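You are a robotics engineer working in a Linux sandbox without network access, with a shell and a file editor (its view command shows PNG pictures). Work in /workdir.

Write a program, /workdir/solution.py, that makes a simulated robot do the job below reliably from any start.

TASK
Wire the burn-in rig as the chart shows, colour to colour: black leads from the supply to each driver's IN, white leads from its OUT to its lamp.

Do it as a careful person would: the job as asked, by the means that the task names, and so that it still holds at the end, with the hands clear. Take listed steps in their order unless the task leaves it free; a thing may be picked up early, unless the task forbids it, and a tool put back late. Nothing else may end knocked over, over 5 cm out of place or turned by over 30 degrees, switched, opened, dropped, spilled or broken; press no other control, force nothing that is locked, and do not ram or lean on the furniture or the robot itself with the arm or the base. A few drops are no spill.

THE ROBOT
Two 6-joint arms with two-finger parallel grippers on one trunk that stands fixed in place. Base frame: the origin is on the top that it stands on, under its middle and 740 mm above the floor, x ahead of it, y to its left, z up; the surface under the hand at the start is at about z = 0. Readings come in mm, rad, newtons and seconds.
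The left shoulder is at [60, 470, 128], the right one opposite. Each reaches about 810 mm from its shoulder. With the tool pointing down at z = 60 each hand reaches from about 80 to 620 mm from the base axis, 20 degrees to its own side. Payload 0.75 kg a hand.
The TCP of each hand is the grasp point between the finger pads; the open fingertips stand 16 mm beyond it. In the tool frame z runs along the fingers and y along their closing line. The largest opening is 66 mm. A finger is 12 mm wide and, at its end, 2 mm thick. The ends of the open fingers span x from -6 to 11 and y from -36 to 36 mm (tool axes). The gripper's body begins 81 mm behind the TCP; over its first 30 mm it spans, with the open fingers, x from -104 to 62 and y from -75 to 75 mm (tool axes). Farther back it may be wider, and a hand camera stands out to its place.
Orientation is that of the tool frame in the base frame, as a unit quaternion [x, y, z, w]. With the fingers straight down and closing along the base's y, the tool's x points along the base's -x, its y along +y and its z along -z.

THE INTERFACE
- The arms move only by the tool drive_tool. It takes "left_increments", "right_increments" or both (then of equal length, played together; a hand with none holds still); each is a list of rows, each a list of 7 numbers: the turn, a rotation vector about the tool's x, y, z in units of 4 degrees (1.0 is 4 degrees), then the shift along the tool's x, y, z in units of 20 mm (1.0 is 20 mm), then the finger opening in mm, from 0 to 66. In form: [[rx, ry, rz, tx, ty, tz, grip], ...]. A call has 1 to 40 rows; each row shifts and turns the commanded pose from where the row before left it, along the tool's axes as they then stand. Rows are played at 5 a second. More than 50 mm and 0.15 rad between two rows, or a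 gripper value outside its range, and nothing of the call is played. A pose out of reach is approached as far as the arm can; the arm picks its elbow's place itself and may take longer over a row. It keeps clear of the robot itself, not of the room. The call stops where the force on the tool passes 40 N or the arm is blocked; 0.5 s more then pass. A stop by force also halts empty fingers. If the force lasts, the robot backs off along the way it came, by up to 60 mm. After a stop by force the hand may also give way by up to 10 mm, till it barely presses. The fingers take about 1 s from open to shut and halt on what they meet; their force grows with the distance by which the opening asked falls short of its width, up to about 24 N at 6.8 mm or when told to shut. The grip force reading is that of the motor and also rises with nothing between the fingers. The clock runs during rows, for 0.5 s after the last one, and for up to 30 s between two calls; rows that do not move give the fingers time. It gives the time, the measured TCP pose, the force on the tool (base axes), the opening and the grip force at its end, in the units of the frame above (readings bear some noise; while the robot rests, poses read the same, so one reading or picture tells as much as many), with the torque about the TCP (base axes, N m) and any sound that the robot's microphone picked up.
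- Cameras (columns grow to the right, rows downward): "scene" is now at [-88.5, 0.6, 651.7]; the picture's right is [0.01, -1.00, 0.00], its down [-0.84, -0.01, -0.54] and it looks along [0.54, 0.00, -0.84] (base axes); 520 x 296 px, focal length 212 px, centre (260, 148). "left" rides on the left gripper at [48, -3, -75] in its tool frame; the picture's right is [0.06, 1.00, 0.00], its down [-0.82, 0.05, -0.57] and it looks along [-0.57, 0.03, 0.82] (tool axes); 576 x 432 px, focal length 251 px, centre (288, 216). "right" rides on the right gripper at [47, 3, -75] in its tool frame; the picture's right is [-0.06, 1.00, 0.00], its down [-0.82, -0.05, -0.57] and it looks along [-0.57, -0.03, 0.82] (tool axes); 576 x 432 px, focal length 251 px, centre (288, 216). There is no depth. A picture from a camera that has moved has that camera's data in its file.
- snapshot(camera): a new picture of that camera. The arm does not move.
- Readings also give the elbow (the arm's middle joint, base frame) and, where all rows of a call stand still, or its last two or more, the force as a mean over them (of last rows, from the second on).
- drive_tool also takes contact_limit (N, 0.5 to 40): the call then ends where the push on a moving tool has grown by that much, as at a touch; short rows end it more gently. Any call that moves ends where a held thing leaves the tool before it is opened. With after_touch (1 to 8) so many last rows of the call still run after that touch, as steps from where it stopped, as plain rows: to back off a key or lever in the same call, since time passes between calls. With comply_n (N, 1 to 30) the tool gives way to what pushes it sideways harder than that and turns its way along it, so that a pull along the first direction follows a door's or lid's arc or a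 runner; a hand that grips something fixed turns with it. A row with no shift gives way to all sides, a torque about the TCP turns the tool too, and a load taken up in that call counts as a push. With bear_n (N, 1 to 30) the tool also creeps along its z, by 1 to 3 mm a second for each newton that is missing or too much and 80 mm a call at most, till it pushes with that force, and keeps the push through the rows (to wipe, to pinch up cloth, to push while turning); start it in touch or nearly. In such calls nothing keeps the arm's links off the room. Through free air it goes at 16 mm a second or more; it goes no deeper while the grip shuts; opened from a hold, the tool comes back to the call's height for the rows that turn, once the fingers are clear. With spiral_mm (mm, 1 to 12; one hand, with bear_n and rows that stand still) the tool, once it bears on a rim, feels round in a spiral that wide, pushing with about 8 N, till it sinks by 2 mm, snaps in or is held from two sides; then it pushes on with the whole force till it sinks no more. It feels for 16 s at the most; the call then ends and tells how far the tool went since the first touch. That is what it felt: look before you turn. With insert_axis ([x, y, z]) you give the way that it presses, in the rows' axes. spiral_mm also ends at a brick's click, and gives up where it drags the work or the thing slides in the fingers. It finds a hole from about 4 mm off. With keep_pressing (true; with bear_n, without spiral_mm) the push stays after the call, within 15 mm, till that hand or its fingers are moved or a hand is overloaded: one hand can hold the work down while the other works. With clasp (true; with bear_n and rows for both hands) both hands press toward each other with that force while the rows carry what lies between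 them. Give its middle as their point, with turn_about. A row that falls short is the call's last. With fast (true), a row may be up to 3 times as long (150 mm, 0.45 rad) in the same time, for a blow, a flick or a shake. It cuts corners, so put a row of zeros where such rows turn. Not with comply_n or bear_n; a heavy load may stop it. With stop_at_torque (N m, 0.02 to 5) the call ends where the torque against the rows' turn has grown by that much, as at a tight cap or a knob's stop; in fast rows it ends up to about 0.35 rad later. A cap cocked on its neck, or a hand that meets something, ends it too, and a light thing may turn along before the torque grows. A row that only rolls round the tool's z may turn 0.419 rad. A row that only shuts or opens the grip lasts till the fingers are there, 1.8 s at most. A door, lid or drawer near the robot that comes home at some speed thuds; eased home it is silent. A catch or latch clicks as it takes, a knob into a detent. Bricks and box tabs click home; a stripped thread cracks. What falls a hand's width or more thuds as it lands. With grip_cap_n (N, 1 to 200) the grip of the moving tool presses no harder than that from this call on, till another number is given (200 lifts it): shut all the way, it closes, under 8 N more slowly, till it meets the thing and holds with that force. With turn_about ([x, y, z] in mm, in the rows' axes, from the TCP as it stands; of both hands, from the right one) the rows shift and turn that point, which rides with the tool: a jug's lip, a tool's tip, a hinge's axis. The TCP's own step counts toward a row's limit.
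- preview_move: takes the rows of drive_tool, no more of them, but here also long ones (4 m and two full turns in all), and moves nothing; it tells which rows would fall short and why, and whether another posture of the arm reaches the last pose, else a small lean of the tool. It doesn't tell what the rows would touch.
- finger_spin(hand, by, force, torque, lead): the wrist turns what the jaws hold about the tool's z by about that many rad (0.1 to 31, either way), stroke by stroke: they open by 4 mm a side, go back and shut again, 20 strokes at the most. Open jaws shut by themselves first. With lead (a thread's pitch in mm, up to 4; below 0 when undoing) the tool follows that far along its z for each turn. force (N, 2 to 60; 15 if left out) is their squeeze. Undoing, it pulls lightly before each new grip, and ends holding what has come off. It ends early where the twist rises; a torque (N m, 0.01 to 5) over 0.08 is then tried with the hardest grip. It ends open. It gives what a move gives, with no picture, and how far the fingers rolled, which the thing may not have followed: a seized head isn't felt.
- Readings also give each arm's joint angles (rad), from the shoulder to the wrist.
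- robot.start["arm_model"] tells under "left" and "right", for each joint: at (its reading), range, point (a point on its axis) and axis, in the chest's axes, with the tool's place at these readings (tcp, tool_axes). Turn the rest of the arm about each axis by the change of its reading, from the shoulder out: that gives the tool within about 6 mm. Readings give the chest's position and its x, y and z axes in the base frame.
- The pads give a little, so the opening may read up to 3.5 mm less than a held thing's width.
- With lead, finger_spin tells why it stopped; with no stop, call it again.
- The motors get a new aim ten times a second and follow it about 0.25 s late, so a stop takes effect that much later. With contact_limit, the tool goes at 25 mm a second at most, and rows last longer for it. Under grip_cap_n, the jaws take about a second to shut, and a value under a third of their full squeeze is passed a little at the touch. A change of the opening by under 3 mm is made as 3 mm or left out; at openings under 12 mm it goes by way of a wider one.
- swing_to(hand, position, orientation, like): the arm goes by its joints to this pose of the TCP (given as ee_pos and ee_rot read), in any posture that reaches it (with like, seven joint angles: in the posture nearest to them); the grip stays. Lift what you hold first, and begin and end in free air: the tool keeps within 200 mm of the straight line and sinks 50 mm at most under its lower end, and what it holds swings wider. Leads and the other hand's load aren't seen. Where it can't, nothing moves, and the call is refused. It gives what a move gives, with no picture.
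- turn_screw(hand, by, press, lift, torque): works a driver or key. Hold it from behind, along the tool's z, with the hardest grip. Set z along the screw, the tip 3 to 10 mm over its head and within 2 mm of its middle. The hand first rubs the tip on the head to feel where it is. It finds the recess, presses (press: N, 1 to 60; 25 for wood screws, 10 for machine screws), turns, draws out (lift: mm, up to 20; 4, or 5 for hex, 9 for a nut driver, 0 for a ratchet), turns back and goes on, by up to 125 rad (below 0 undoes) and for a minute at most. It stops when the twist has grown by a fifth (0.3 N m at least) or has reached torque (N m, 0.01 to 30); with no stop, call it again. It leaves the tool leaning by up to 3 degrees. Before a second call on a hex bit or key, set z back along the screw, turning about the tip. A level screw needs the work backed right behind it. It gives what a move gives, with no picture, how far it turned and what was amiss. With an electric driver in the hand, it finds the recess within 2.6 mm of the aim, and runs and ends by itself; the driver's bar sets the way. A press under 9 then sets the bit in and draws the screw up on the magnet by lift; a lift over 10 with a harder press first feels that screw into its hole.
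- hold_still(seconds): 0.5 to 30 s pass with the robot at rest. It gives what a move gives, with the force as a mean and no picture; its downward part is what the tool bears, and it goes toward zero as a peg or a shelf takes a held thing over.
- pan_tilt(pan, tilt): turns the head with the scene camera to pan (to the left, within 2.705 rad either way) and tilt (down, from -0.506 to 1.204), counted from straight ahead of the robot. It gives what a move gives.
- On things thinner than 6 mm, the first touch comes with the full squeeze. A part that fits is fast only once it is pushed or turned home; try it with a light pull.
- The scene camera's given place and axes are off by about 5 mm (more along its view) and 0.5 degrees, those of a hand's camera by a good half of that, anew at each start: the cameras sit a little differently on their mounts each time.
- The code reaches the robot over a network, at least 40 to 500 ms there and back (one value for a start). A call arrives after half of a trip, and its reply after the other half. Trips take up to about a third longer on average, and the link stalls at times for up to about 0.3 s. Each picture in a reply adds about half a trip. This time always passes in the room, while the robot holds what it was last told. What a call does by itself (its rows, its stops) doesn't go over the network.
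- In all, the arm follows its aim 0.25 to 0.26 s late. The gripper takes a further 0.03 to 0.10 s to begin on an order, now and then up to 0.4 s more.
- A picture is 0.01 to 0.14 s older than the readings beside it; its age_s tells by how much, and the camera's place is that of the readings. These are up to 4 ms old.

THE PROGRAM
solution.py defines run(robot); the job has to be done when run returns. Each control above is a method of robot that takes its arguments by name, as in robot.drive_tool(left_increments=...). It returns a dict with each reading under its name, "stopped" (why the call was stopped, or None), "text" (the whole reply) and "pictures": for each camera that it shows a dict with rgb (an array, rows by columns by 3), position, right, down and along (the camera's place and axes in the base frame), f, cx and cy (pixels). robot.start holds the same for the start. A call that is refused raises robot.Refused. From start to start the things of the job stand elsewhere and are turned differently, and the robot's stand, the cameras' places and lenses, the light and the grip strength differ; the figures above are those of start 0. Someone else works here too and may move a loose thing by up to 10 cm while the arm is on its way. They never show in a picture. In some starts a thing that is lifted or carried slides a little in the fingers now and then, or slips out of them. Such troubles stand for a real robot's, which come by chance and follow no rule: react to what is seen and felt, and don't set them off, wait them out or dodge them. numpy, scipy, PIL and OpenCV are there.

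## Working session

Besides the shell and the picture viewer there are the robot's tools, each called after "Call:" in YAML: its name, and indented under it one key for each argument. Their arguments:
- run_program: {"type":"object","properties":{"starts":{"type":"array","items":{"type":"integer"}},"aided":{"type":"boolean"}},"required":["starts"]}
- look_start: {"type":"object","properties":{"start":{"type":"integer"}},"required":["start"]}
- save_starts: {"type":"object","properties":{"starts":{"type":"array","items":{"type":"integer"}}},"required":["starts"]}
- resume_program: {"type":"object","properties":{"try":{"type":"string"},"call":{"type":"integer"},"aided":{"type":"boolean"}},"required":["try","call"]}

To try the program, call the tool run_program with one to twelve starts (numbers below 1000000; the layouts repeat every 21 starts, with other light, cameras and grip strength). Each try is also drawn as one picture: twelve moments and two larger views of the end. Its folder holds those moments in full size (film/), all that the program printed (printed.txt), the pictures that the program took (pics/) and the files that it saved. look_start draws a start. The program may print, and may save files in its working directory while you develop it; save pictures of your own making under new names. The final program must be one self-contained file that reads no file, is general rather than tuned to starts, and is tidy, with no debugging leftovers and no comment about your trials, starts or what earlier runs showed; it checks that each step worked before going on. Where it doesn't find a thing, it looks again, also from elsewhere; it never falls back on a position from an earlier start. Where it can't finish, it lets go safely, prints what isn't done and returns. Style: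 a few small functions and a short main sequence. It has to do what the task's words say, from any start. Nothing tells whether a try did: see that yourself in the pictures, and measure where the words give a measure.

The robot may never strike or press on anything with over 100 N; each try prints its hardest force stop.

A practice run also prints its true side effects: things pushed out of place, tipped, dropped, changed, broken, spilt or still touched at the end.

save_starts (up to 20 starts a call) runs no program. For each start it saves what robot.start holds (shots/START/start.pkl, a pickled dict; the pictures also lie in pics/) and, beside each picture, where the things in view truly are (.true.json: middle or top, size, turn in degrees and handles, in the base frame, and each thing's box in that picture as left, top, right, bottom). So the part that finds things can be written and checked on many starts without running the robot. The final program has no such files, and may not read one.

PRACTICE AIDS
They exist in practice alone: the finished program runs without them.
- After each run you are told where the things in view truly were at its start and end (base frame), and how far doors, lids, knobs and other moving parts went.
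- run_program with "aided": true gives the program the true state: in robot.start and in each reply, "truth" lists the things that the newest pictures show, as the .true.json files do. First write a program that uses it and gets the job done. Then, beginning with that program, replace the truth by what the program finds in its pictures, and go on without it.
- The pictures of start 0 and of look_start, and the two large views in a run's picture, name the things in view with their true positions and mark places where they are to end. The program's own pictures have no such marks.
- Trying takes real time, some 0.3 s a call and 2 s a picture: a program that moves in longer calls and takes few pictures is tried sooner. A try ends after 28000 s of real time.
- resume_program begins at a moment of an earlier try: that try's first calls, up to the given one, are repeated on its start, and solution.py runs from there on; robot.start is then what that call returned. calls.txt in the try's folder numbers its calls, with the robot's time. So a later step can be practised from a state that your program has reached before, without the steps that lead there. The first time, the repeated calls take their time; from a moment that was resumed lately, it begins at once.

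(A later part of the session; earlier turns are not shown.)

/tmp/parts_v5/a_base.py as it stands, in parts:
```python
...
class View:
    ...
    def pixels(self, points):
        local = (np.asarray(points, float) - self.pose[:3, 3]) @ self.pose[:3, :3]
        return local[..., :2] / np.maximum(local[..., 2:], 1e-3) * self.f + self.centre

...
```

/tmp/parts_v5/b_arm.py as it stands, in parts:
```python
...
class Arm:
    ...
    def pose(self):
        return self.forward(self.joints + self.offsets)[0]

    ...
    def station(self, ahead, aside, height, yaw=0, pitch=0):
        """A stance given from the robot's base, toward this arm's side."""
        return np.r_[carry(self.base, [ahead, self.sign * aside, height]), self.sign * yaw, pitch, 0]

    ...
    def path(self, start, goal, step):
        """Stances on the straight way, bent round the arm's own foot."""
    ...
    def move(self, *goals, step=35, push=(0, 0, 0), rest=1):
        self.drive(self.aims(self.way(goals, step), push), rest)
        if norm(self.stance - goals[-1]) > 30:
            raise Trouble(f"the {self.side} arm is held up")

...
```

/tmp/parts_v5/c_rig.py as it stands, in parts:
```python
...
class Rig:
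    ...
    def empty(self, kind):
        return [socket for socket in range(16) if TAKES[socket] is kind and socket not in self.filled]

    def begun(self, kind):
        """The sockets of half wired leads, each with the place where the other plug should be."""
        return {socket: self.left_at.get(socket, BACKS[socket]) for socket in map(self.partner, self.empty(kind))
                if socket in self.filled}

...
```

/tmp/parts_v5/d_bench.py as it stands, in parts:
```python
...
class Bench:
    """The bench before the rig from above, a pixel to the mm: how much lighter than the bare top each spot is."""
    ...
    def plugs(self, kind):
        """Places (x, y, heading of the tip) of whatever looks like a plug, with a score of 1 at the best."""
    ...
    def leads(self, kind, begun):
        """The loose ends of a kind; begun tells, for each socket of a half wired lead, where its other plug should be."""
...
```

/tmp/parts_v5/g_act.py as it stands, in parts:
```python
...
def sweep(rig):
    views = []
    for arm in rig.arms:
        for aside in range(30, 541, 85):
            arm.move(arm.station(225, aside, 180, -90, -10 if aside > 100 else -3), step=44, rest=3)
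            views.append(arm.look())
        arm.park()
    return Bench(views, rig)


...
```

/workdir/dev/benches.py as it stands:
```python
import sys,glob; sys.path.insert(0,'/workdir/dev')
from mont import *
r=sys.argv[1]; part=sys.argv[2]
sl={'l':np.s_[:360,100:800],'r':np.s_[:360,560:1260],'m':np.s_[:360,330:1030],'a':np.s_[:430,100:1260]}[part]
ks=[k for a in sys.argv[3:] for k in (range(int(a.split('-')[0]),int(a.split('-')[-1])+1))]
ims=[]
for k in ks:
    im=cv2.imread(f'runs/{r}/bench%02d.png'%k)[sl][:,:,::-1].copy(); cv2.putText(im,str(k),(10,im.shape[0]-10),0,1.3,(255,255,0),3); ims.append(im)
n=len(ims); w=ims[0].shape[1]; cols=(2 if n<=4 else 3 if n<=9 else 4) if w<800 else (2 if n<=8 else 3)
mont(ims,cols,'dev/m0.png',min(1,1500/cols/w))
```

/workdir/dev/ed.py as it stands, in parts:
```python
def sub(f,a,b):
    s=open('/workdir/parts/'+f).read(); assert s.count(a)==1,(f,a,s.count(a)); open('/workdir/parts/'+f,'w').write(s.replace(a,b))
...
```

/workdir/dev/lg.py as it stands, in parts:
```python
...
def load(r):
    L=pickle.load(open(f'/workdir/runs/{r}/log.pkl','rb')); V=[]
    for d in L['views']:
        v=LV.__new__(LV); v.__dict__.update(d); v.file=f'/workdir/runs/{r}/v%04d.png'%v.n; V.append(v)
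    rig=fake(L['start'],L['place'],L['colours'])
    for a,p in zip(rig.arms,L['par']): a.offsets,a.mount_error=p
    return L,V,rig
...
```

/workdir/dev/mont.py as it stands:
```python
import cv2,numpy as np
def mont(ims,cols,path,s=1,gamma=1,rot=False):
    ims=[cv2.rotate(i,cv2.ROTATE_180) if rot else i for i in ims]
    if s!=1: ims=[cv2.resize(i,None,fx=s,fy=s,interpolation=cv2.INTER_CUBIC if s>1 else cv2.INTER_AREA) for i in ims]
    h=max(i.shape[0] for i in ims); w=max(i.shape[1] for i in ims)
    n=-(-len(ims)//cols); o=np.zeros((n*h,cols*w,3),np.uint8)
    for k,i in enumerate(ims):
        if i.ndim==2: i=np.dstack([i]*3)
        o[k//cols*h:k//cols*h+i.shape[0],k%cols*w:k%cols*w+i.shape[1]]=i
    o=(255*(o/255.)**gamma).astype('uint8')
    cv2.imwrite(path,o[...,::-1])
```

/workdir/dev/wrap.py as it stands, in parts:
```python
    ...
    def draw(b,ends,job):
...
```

```bash
cd /workdir && cat dev/offline.py dev/lg.py dev/abs.py | head -120; python3 dev/benches.py 029_start14 r 15-23; sed -n '/== cycle 15 /,$p' runs/029_start14/detail.txt | grep -v "height\|leads\|TROUBLE" | cut -c1-150 | head -70
```

```text
import sys,pickle,time,types; sys.path.insert(0,'/workdir/dev')
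import build,core
from mont import *
exec(build.source())
np.set_printoptions(precision=1,suppress=True,linewidth=200)
def draw(b,ends=(),job=None):
    im=np.dstack([110+140*b.shows[WHITE]-110*b.shows[BLACK]]*3)*(0.6+0.4*b.seen[...,None]); im=im.astype('uint8').copy()
    P=[[-13,-7],[13,-7],[22,0],[13,7],[-13,7]]
    for e in ends:
        cv2.polylines(im,[b.pixels(e.course).astype('int32')],False,(255,0,0) if e.socket is None else (255,255,0))
        cv2.polylines(im,[b.pixels(lay(e.plug,P)).astype('int32')],True,(0,255,0))
    if job: cv2.polylines(im,[b.pixels(np.array(job.route)[:,:2]).astype('int32')],False,(0,255,255) if job.socket is not None else (255,0,255),2); cv2.circle(im,b.pixels(job.spot).astype(int).tolist(),10,(0,255,255),1)
    return im[::-1,::-1]
def fake(start,place,colours):
    R=types.SimpleNamespace(start=start,swing_to=lambda **k:start,Refused=KeyError)
    rig=Rig.__new__(Rig); rig.arms=[Arm(R,s) for s in('left','right')]; rig.filled=set(); rig.left_at={}; rig.colours=colours; rig.set_place(place); return rig
def conv(L,tag):
    W=np.linalg.inv(L['rig'].pose); out=[]
    for v in L['views']:
        if v.tag.startswith(tag):
            n=View.__new__(View); n.__dict__.update(v.__dict__); n.pose=W@v.pose; n.tool=W@v.tool; out.append(n)
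    return out,W
def js(j): return (j.arm.side[0],j.end.kind.name,'plug' if j.grip is BY_PLUG else 'cable',j.spot,'lean',j.route[0][5],'->',SOCKET_Y[j.socket] if j.socket is not None else 'shift',j.route[-1])
if __name__=='__main__':
  ims=[]
  for r in sys.argv[1:]:
    L=pickle.load(open(f'runs/{r}/log.pkl','rb')); V,W=conv(L,'sweep'); p=L['rig'].place
    rig=fake(L['start'],[p[0],p[1],np.degrees(p[2])],L['rig'].colours); b=Bench(V,rig.robot_parts); print(r)
    t=time.time()
    for k,j in enumerate(jobs(rig,b,0)):
        print('  ',*js(j),'%.1f'%(time.time()-t))
        if k==0: ims.append(draw(b,(),j))
        if k==4: break
  mont(ims,2,'dev/m0.png',0.6)
import sys; sys.path.insert(0,'/workdir/dev')
from offline import *
class LV(View):
    def __getattr__(s,n):
        if n!='rgb': raise AttributeError(n)
        return cv2.imread(s.file)[:,:,::-1].copy()
def load(r):
    L=pickle.load(open(f'/workdir/runs/{r}/log.pkl','rb')); V=[]
    for d in L['views']:
        v=LV.__new__(LV); v.__dict__.update(d); v.file=f'/workdir/runs/{r}/v%04d.png'%v.n; V.append(v)
    rig=fake(L['start'],L['place'],L['colours'])
    for a,p in zip(rig.arms,L['par']): a.offsets,a.mount_error=p
    return L,V,rig
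def overlay(v,kind,P,S=4,R=(34,64),c=None):
    c=v.pixels(P[:3,3] if c is None else c).astype(int); o=c-R
    im=cv2.resize(cv2.getRectSubPix(v.rgb,(2*R[0],2*R[1]),(c[0]-.5,c[1]-.5)),None,fx=S,fy=S,interpolation=cv2.INTER_CUBIC)
    im=(255*(im/255.)**.6).astype('uint8')
    pts,_=plug_edges(kind,OUTLINE,carry(np.linalg.inv(P),v.pose[:3,3]),True)
    for p in (v.pixels(carry(P,pts.reshape(-1,3)))-o+.5)*S-.5: cv2.circle(im,tuple(np.round(p).astype(int).tolist()),1,(255,0,0),-1)
    for p in (v.pixels(carry(P,[[kind.tip,0,0]]))-o+.5)*S-.5: cv2.circle(im,tuple(np.round(p).astype(int).tolist()),2,(0,0,255),-1)
    return im[::-1,::-1]
def true_plug(v,rig,near):
    W=rig.arms[0].base
    return min([t for t in v.truth if 'plug' in t['name']],key=lambda t:norm(carry(W,t['centre'])-near))
"""The planner on an abstract model of the bench, from real first sweeps or random layouts."""
from sets import *
import glob,time
Arm.gets_through=lambda *a:True
def ab_piles(rig,b,ends):
    rank=lambda e:next(i for i,l in enumerate(b.L) if any(p is e.plug for p in l['p']))
    for a,c in combinations([e for e in ends if e.socket is None],2):
        if not same_lead(a,c) and norm(line_of(a)[:,None]-line_of(c)).min()<6: yield (a,c) if rank(a)>rank(c) else (c,a)
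jobs.__globals__['find_piles']=ab_piles
def straight(a,b,n):
    u=unit(b-a); return np.column_stack([np.linspace(a+u*22,b-u*22,n),[bearing(u)]*n])
class AB(Bench):
    def __init__(s,leads,rig):
        s.L=leads; s.rig=rig; s.seen=np.ones(s.SIZE[::-1],np.float32); s.seen[:,abs(np.arange(s.SIZE[0])-s.pixels(rig.mast)[0])>560]=0
        for p,r in rig.robot_parts: cv2.circle(s.seen,s.pixels(p).astype(int).tolist(),r+14,0,-1)
        s.shows={k:np.zeros_like(s.seen) for k in(BLACK,WHITE)}
        for l in leads:
            im=s.shows[l['kind']]
            if len(l['in'])==2:
                y=sorted(SOCKET_Y[k] for k in l['in']); r=(y[1]-y[0])/2; d=35+l['kind'].cable/2-1.6*r
                P=np.vstack([[0,y[1]],[-d,sum(y)/2]+r*towards(np.arange(90,271,10)),[0,y[0]]]); cv2.polylines(im,[np.int32(s.pixels(P))],False,1,4); continue
            cv2.polylines(im,[np.int32(s.pixels(np.array([l['p'][0][:2],l['p'][1][:2]])))],False,1,4)
            for p in l['p'][:2-len(l['in'])]: cv2.fillPoly(im,[np.int32(s.pixels(lay(p,[[-13,-7],[13,-7],[22,0],[13,7],[-13,7]])))],1)
        s.taken=np.maximum(*s.shows.values())
    def leads(s,kind,begun):
        out=[]
        for l in s.L:
            if l['kind'] is kind and len(l['in'])<2:
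                a,b=l['p']; n=kind.cable//10+1
                if l['in']: out.append(End(kind,a,straight(a[:2],b[:2],n)[:-10],b[:2],l['in'][0]))
                else: out+=[End(kind,a,straight(a[:2],b[:2],n),b[:2],None),End(kind,b,straight(b[:2],a[:2],n),a[:2],None)]
        return out
def play(leads,rig,name):
    rig.filled=set(); tried=[]; log=''; ims=[]
    for n in range(45):
        b=AB(leads,rig); j=next(jobs(rig,b,tried[:]),None)
        if j is None: log+=' NONE'; break
        tried.append(j); l=next(l for l in leads if len(l['in'])<2 and any(p is j.end.plug for p in l['p']))
        if l['p'][0] is not j.end.plug: l['p'].reverse()
        bur=any(same_lead(j.end,lo) for _,lo in ab_piles(rig,b,b.leads(BLACK,{})+b.leads(WHITE,{}))); log+='!'*bur; leads[:]=[o for o in leads if o is not l]+[l]
        cov=j.socket is not None and not l['in'] and max([intrusion(rig,np.linspace(o['p'][0][:2],o['p'][1][:2],12),[j.socket]).max() for o in leads if o is not l and not o['in']],default=0)==1
        if not l['in'] or j.socket is None:
            im=draw(b,[j.end],j)[:440,100:-100].copy(); cv2.putText(im,str(n+1),(10,430),0,1.3,(255,255,0),3); ims.append(im)
        if j.socket is None:
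            log+=(' ' if not l['in'] else '')+('p' if j.grip is BY_PLUG else 's')+('' if j.end.kind is rig.due else "'")
            far=l['p'][1]; ch=j.leaves-far[:2]; L=l['kind'].cable+44
            l['p'][0]=np.r_[j.leaves,wrap(j.end.plug[2]+j.route[-1][3]-j.route[0][3])]
            leads.remove(l) if 0 else 0
            if 0: log=log[:-1]+'f' if log[-1]=='p' else log[:-2]+"f'"; l['p'][1]=np.r_[lay(l['p'][0],[[-.98*L,0]])[0],l['p'][0][2]+180]
            elif not l['in']: l['p'][1]=np.r_[far[:2]+ch*excess(1-.98*L/norm(ch)),bearing(-ch)]
        else:
            log+=(' ' if not l['in'] else '')+j.end.kind.name[0].upper()+'#'*int(cov); rig.filled.add(j.socket); l['in'].append(j.socket); tried=[]
            l['p']=[np.r_[j.leaves,wrap(180+1.3*wrap(bearing(j.leaves-BACKS[j.socket])-180))],np.r_[BACKS[j.socket],0]]
        if len(rig.filled)==16: break
    print(name,n+1,log,'cpu %d'%time.process_time(),flush=True); return ims
def random_leads(rng,rig):
    out=[]
    for kind,xs in((BLACK,(-150,-15)),(WHITE,(-330,-50))):
        for side in(1,1,-1,-1):
            while 1:
                c=np.array([rng.uniform(*xs),side*rng.uniform(110,330)]); h=90+rng.uniform(-18,18); L=kind.cable+44
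                p=[np.r_[c+towards(h)*L/2,h],np.r_[c-towards(h)*L/2,h-180]]; line=np.linspace(p[0][:2],p[1][:2],30)
== cycle 15 filled 8 t 1703.1 call 1020 real 875
  pile white [-259.3  -43.7] on white [-316.5  -59.5]
  job l white plug [-259.3  -43.7  -92.9] lean 0.0 -> 319 [-75 319   0   0]
   close [ 0.2 -2.4  0. ] crowding 0.00
   held 12.9 off [ 1.5  0.6 -0.7  0.8 -0.5  0. ]
   in hand [-2.7 -0.  10.3] -> [-0.8 -0.4  8.8] pitch -1 gap 12.9 hole [ 0.   0.3 -0.2]
   felt 1.4
   press True 7.9 [4.0, -2.2, 0.2]
== cycle 16 filled 9 t 1901.0 call 1099 real 948
  job l white cable [-316.9  341.1  -68. ] lean 0.0 -> shift [-317.5  312.6    5.4    0. ]
   close [1.2 0.5 0. ] crowding 0.00
   held 4.8 off [-0.5  0.5  1.1  0.   0.2  0. ]
== cycle 17 filled 9 t 1976.2 call 1143 real 986
  job l white plug [-358.5  316.2 -214.8] lean 0.0 -> 159 [-75 159   0   0]
   close [ 2.6  0.  -1.5] crowding 0.07
   held 12.9 off [ 1.   0.3 -0.3  0.1  0.1  0.3]
   in hand [-2.7  0.  13.2] -> [-0.9 -0.3 12.3] pitch -1 gap 12.9 hole [0.  0.  0.2]
   felt 1.6
   press True 9.2 [-0.4, 0.6, -2.3]
== cycle 18 filled 10 t 2097.5 call 1208 real 1053
  job r white plug [-242.8 -265.9  -96.9] lean 0.0 -> -319 [ -75 -319    0    0]
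   close [-0.2 -1.9  0. ] crowding 0.00
   held 12.9 off [-0.7  0.5 -0.6  0.1  0.1 -0.4]
   in hand [-2.4  0.  10.4] -> [-2.  -0.1  9.2] pitch 1 gap 12.9 hole [ 0.   0.6 -0.5]
   felt 1.8
   press True 8.6 [-1.5, -1.4, -5.2]
== cycle 19 filled 11 t 2121.1 call 1280 real 1121
  job r white plug [-222.2  -59.2   91.3] lean 0.0 -> -249 [ -75 -249    0    0]
   close [ 0.2 -1.2  0.8] crowding 0.00
   held 12.9 off [-1.  -0.3 -0.7 -0.  -0.2  0.1]
   in hand [-2.3 -0.  10.3] -> [-1.3  0.  10. ] pitch 1 gap 12.9 hole [ 0.   0.3 -0.5]
   felt 2.3
   press True 8.6 [-2.9, -0.2, -2.6]
== cycle 20 filled 12 t 2242.5 call 1340 real 1187
  job l white plug [-228.   298.1   79. ] lean 0.0 -> 403 [-75 403   0   0]
   close [0.3 0.9 0. ] crowding 0.00
   held 12.9 off [ 0.4  0.1 -0.   0.2  0.3 -0.2]
   in hand [-1.8  0.  11. ] -> [-0.5  0.   9.8] pitch -0 gap 12.9 hole [ 0.   0.2 -0.1]
   felt 1.1
   press True 8.7 [2.1, -0.6, -1.0]
== cycle 21 filled 13 t 2431.9 call 1401 real 1247
  job l white plug [-246.1  140.4 -117.2] lean 0.0 -> 249 [-75 249   0   0]
   close [ 1.   0.3 -0.8] crowding 0.00
   held 12.9 off [ 1.   0.4 -0.7  0.1  0.   0. ]
   in hand [-2.8 -0.  10.3] -> [-1.  -0.3  9.7] pitch -1 gap 12.9 hole [ 0.   0.8 -0.2]
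   felt 1.0
   press True 9.0 [3.1, -3.8, -2.1]
== cycle 22 filled 14 t 2548.4 call 1469 real 1312
  job r white plug [-172.7 -289.9 -107.5] lean 0.0 -> -403 [ -75 -403    0    0]
   close [-2.8 -1.5  1.5] crowding 0.13
   held 12.9 off [ 1.1  1.3  0.5 -0.3 -0.3  0.2]
   in hand [-3.6 -0.  14. ] -> [-4.5 -0.3 13.1] pitch -0 gap 12.9 hole [ 0.   1.  -0.7]
   felt 0.6
   press True 9.0 [4.4, 1.7, 0.7]
== cycle 23 filled 15 t 2571.7 call 1535 real 1394
  job r white plug [-274.3 -163.2  141.2] lean 0.0 -> -159 [ -75 -159    0    0]
   close [ 0.3 -0.8  0. ] crowding 0.00
   held 12.9 off [-0.6  0.7  0.1  0.1 -0.  -0.2]
   in hand [-1.1  0.  11.1] -> [ 0.1  0.  10.5] pitch 1 gap 12.9 hole [0.  0.3 0. ]
   felt 2.1
   press True 8.8 [-2.2, -1.6, -1.0]
   inspected 16
end real 1465 cpu 153
```

View /workdir/dev/m0.png

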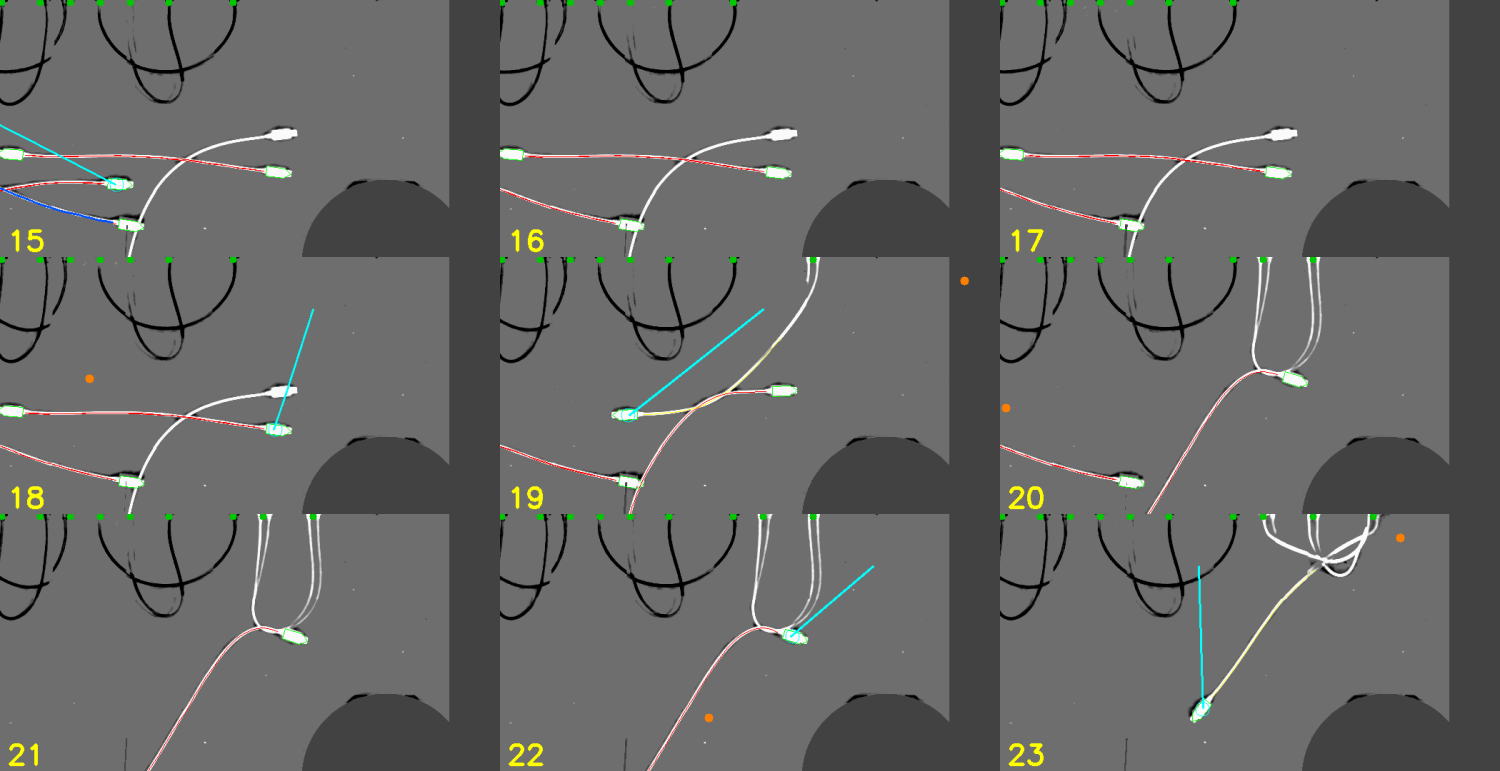

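```bash
cd /workdir && cat > dev/cyc.py <<'E'
"""Replays the perception and the choice of a logged cycle: cyc.py RUN CYCLE..."""
from lg import *
def bench_of(L,V,rig,n):
    rig.filled=set(L['cycles'][n-1]['filled'])
    return Bench([v for v in V if v.cycle==n and v.tag=='sweep'],rig)
if __name__=='__main__':
    L,V,rig=load(sys.argv[1]); ims=[]
    for n in map(int,sys.argv[2:]):
        b=bench_of(L,V,rig,n); ends=[]
        for k in(BLACK,WHITE):
            if rig.empty(k):
                print(n,k.name,'plugs',[(round(s,2),p) for s,p in b.plugs(k)])
                es=b.leads(k,rig.begun(k)); ends+=es
                for e in es: print('   ',e.plug,e.far,e.socket)
        ims.append(draw(b,ends))
    mont(ims,1,'dev/m0.png',1 if len(ims)<3 else .7)
E
python3 dev/cyc.py 029_start14 1 15
```

```text
1 black plugs [(np.float32(0.99), array([-137.6,  409.5,  106.8])), (np.float32(0.94), array([ -56.3, -343.1,  275.2])), (np.float32(0.92), array([-36.3, 357.1,  86.6])), (np.float32(0.91), array([ -93.2, -402.8,  257.7])), (np.float32(0.89), array([-57.9, -28.2,  86. ])), (np.float32(0.84), array([ -10. , -101.7,   72.2])), (np.float32(0.75), array([-39.6, 111.3,  98. ])), (np.float32(0.75), array([-33.8,  45.2, 270.9])), (np.float32(0.72), array([ -54. , -251.2,   82. ])), (np.float32(0.68), array([-40.2, 108.8, 258.5])), (np.float32(0.55), array([ -10.6, -104.6,  270.2])), (np.float32(0.54), array([-36. , 353.2, 284.2])), (np.float32(0.53), array([-57.5, -34.5, 284.3])), (np.float32(0.51), array([-135.1,  405.2,  277.9])), (np.float32(0.48), array([ -56. , -338.8,   77. ])), (np.float32(0.47), array([ -91.1, -400.6,   60.2])), (np.float32(0.47), array([-31.3,  47.3,  78.4])), (np.float32(0.42), array([ -63.3, -313.2,  261.6]))]
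    [-57.9 -28.2  86. ] [ -56.3 -343.1] None
    [ -56.3 -343.1  275.2] [-57.9 -28.2] None
    [ -10.  -101.7   72.2] [ -93.2 -402.8] None
    [ -93.2 -402.8  257.7] [ -10.  -101.7] None
    [-36.3 357.1  86.6] [-33.8  45.2] None
    [-33.8  45.2 270.9] [-36.3 357.1] None
    [-137.6  409.5  106.8] [-48.8 108.6] None
    [ -54.  -251.2   82. ] [-139.5 -553. ] None
1 white plugs [(np.float32(1.0), array([-250.4, -284. ,  250.8])), (np.float32(1.0), array([-228.3,  297.8,   78.5])), (np.float32(1.0), array([-116.4,   61. ,   67.1])), (np.float32(1.0), array([-190.2, -274.2,  277. ])), (np.float32(1.0), array([-259.2,  -45. ,  267.1])), (np.float32(0.99), array([-298.5,  322.5,   96. ])), (np.float32(0.87), array([-316.2,  -59.7,  260.3])), (np.float32(0.59), array([-259.6,  -42.6,   90. ])), (np.float32(0.58), array([-229.2,  295.8,  256. ])), (np.float32(0.58), array([-115.9,   58.1,  252.5])), (np.float32(0.58), array([-250.4, -281.4,   73.3])), (np.float32(0.55), array([-299. ,  321.2,  273.8])), (np.float32(0.54), array([-189.8, -275.2,   96.8])), (np.float32(0.49), array([-317.1,  -60.8,   82. ]))]
    [-116.4   61.    67.1] [-250.4 -284. ] None
    [-250.4 -284.   250.8] [-116.4   61. ] None
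    [-298.5  322.5   96. ] [-259.2  -45. ] None
    [-259.2  -45.   267.1] [-298.5  322.5] None
    [-316.2  -59.7  260.3] [-228.3  297.8] None
    [-228.3  297.8   78.5] [-316.2  -59.7] None
    [-190.2 -274.2  277. ] [-111.5   82.6] None
15 white plugs [(np.float32(1.0), array([-242.5, -265.9,  263.2])), (np.float32(1.0), array([-228.2,  297.9,   78.6])), (np.float32(1.0), array([-217.5,  101.3,   86.3])), (np.float32(1.0), array([-190.2, -274.4,  277. ])), (np.float32(1.0), array([-259.3,  -43.7,  267.1])), (np.float32(0.99), array([-298.5,  322.8,   96. ])), (np.float32(0.9), array([-316.5,  -59.5,  260. ])), (np.float32(0.59), array([-243., -264.,   86.])), (np.float32(0.58), array([-217.3,   99.6,  268. ])), (np.float32(0.58), array([-259.8,  -42.5,   90. ])), (np.float32(0.58), array([-229.1,  296. ,  256.5])), (np.float32(0.55), array([-298.9,  321.6,  275. ])), (np.float32(0.53), array([-189.8, -275.2,   96.7])), (np.float32(0.51), array([-317. ,  -58.1,   84.5]))]
    [-259.3  -43.7  267.1] [-298.5  322.8] None
    [-217.5  101.3   86.3] [-242.5 -265.9] None
    [-298.5  322.8   96. ] [-259.3  -43.7] None
    [-242.5 -265.9  263.2] [-217.5  101.3] None
    [-316.5  -59.5  260. ] [-228.2  297.9] None
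    [-228.2  297.9   78.6] [-316.5  -59.5] None
```

View /workdir/dev/m0.png

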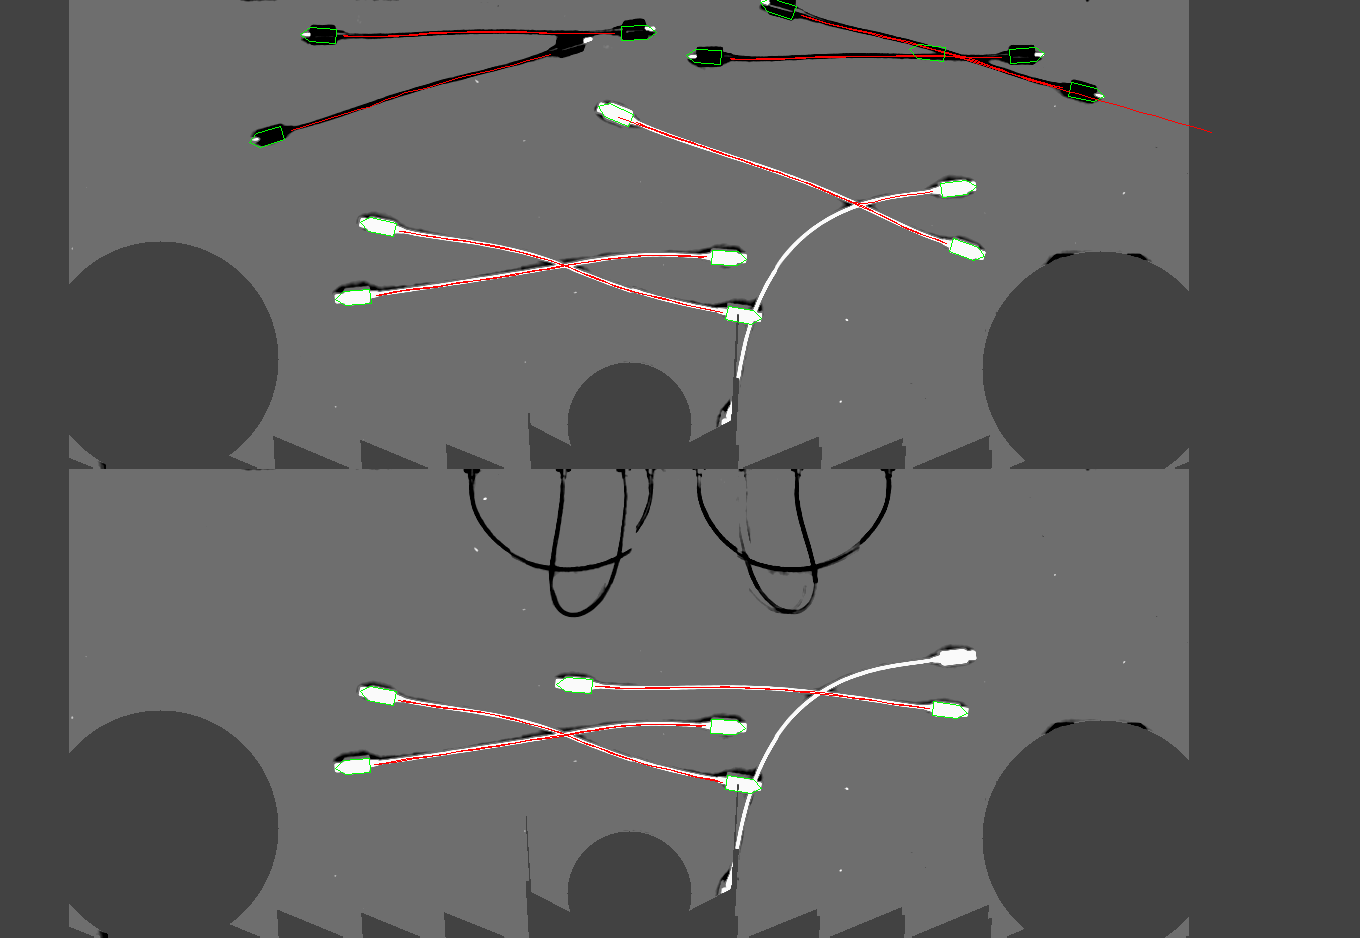

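```bash
cd /workdir && cat > dev/t.py <<'E'
from cyc import *
L,V,rig=load('029_start14'); vs=[v for v in V if v.cycle==1 and v.tag=='sweep']
b=Bench(vs,rig); im=draw(b)[::-1,::-1].copy(); rng=np.random.default_rng(1)
for v in vs:
    s=Bench([v],rig).seen; c,_=cv2.findContours(np.uint8(s),cv2.RETR_LIST,cv2.CHAIN_APPROX_NONE); col=[int(x) for x in rng.integers(60,255,3)]
    if v.side=='right': cv2.drawContours(im,c,-1,col,1); cv2.circle(im,b.pixels(v.pose[:2,3]).astype(int).tolist(),5,col,-1); cv2.drawMarker(im,b.pixels(v.tool[:2,3]).astype(int).tolist(),col)
    print(v.side,v.pose[:3,3],v.tool[:3,3])
r=[v for v in vs if v.side=='right']
top=im[::-1,::-1]; bot=np.hstack([cv2.resize(np.rot90(v.rgb,1),(340,453)) for v in r[:4]])
cv2.imwrite('dev/m0.png',np.vstack([top,bot])[:,:,::-1])
E
python3 dev/t.py
```

```text
left [-203.3  121.7  258.4] [-200.7   77.4  176.9]
left [-202.5  197.2  264.6] [-199.9  162.6  178.6]
left [-200.7  282.8  266.4] [-197.7  247.3  180.7]
left [-201.8  368.6  266.2] [-198.3  332.7  180.7]
left [-202.5  453.9  267.2] [-199.1  418.3  181.5]
left [-202.3  537.7  268. ] [-198.   502.4  182.3]
left [-198.6  621.8  266.4] [-195.6  586.9  180.5]
right [-206.4  -24.3  251.4] [-202.1   17.3  177. ]
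right [-205.5 -101.   257.3] [-200.9  -68.3  178.5]
right [-207.3 -185.8  259.9] [-202.3 -152.7  181.3]
right [-209.4 -272.7  261.1] [-203.7 -238.7  182.9]
right [-211.9 -357.9  261.5] [-206.4 -324.3  183.2]
right [-214.8 -439.2  261.4] [-208.3 -405.9  183. ]
right [-213.9 -523.4  259.5] [-208.2 -490.4  180.9]
```

View /workdir/dev/m0.png

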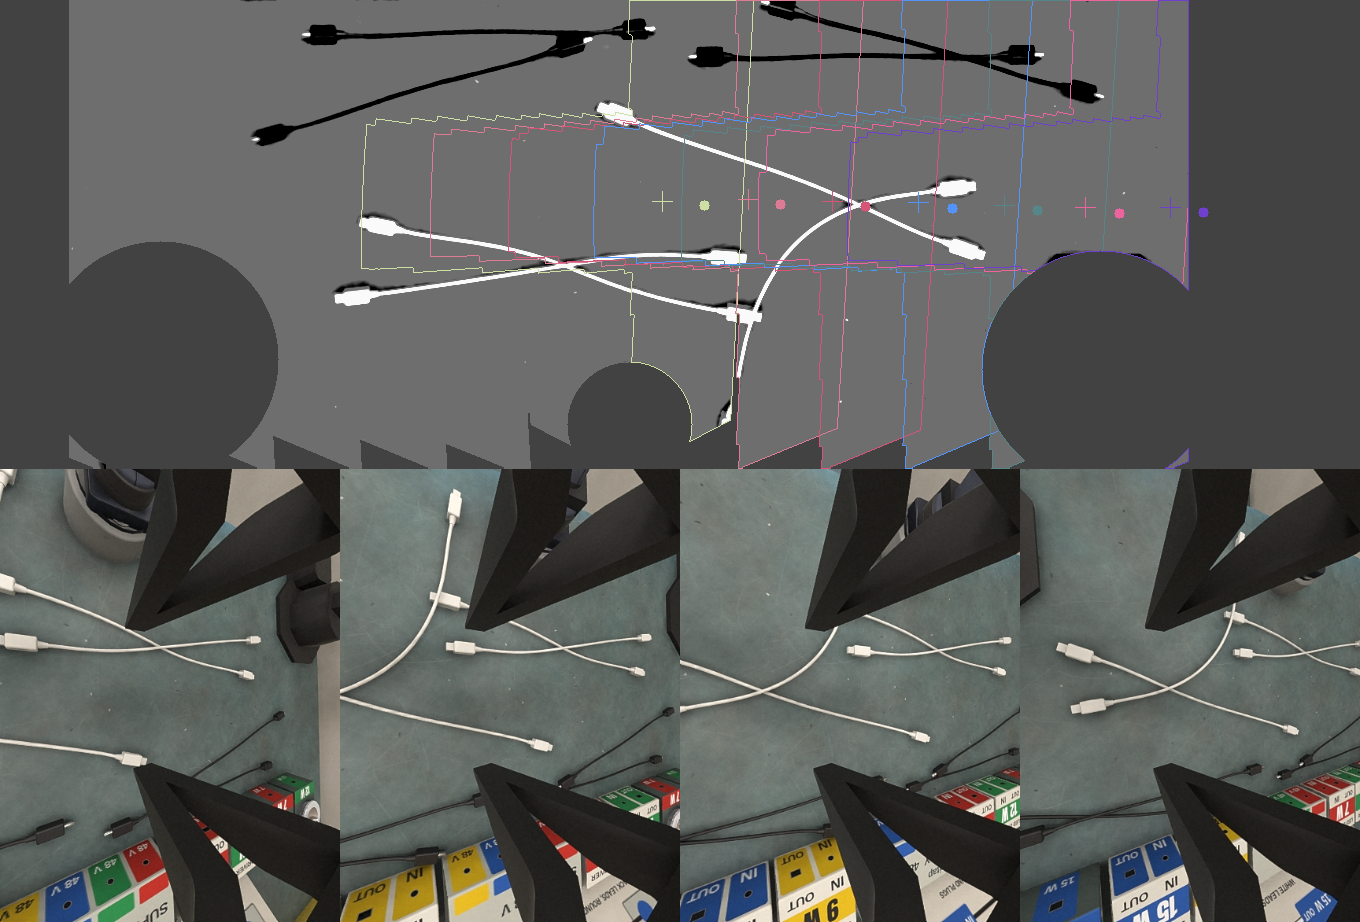

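```bash
cd /workdir && cat dev/ed.py && python3 - <<'E'
import sys; sys.path.insert(0,'dev')
from ed import *
sub('g_act','''        for aside in range(30, 541, 85):
            arm.move(arm.station(225, aside, 180, -90, -10 if aside > 100 else -3), step=44, rest=3)''',
'''        for aside in range(24, 520, 82):
            arm.move(arm.station(225, aside, 180, -90, -2.5 - aside / 45), step=44, rest=3)''')
E
grep -n "aside in range" -A1 parts/g_act.py
```

```text
def sub(f,a,b):
    s=open('/workdir/parts/'+f).read(); assert s.count(a)==1,(f,a,s.count(a)); open('/workdir/parts/'+f,'w').write(s.replace(a,b))
def between(f,a,b,new):
    s=open('/workdir/parts/'+f).read(); i=s.index(a); j=s.index(b,i) if b else len(s); open('/workdir/parts/'+f,'w').write(s[:i]+new+s[j:])
8:        for aside in range(30, 541, 85):
9-            arm.move(arm.station(225, aside, 180, -90, -10 if aside > 100 else -3), step=44, rest=3)Traceback (most recent call last):
  File "<stdin>", line 3, in <module>
  File "/workdir/dev/ed.py", line 2, in sub
    s=open('/workdir/parts/'+f).read(); assert s.count(a)==1,(f,a,s.count(a)); open('/workdir/parts/'+f,'w').write(s.replace(a,b))
      ~~~~^^^^^^^^^^^^^^^^^^^^^
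FileNotFoundError: [Errno 2] No such file or directory: '/workdir/parts/g_act'
```

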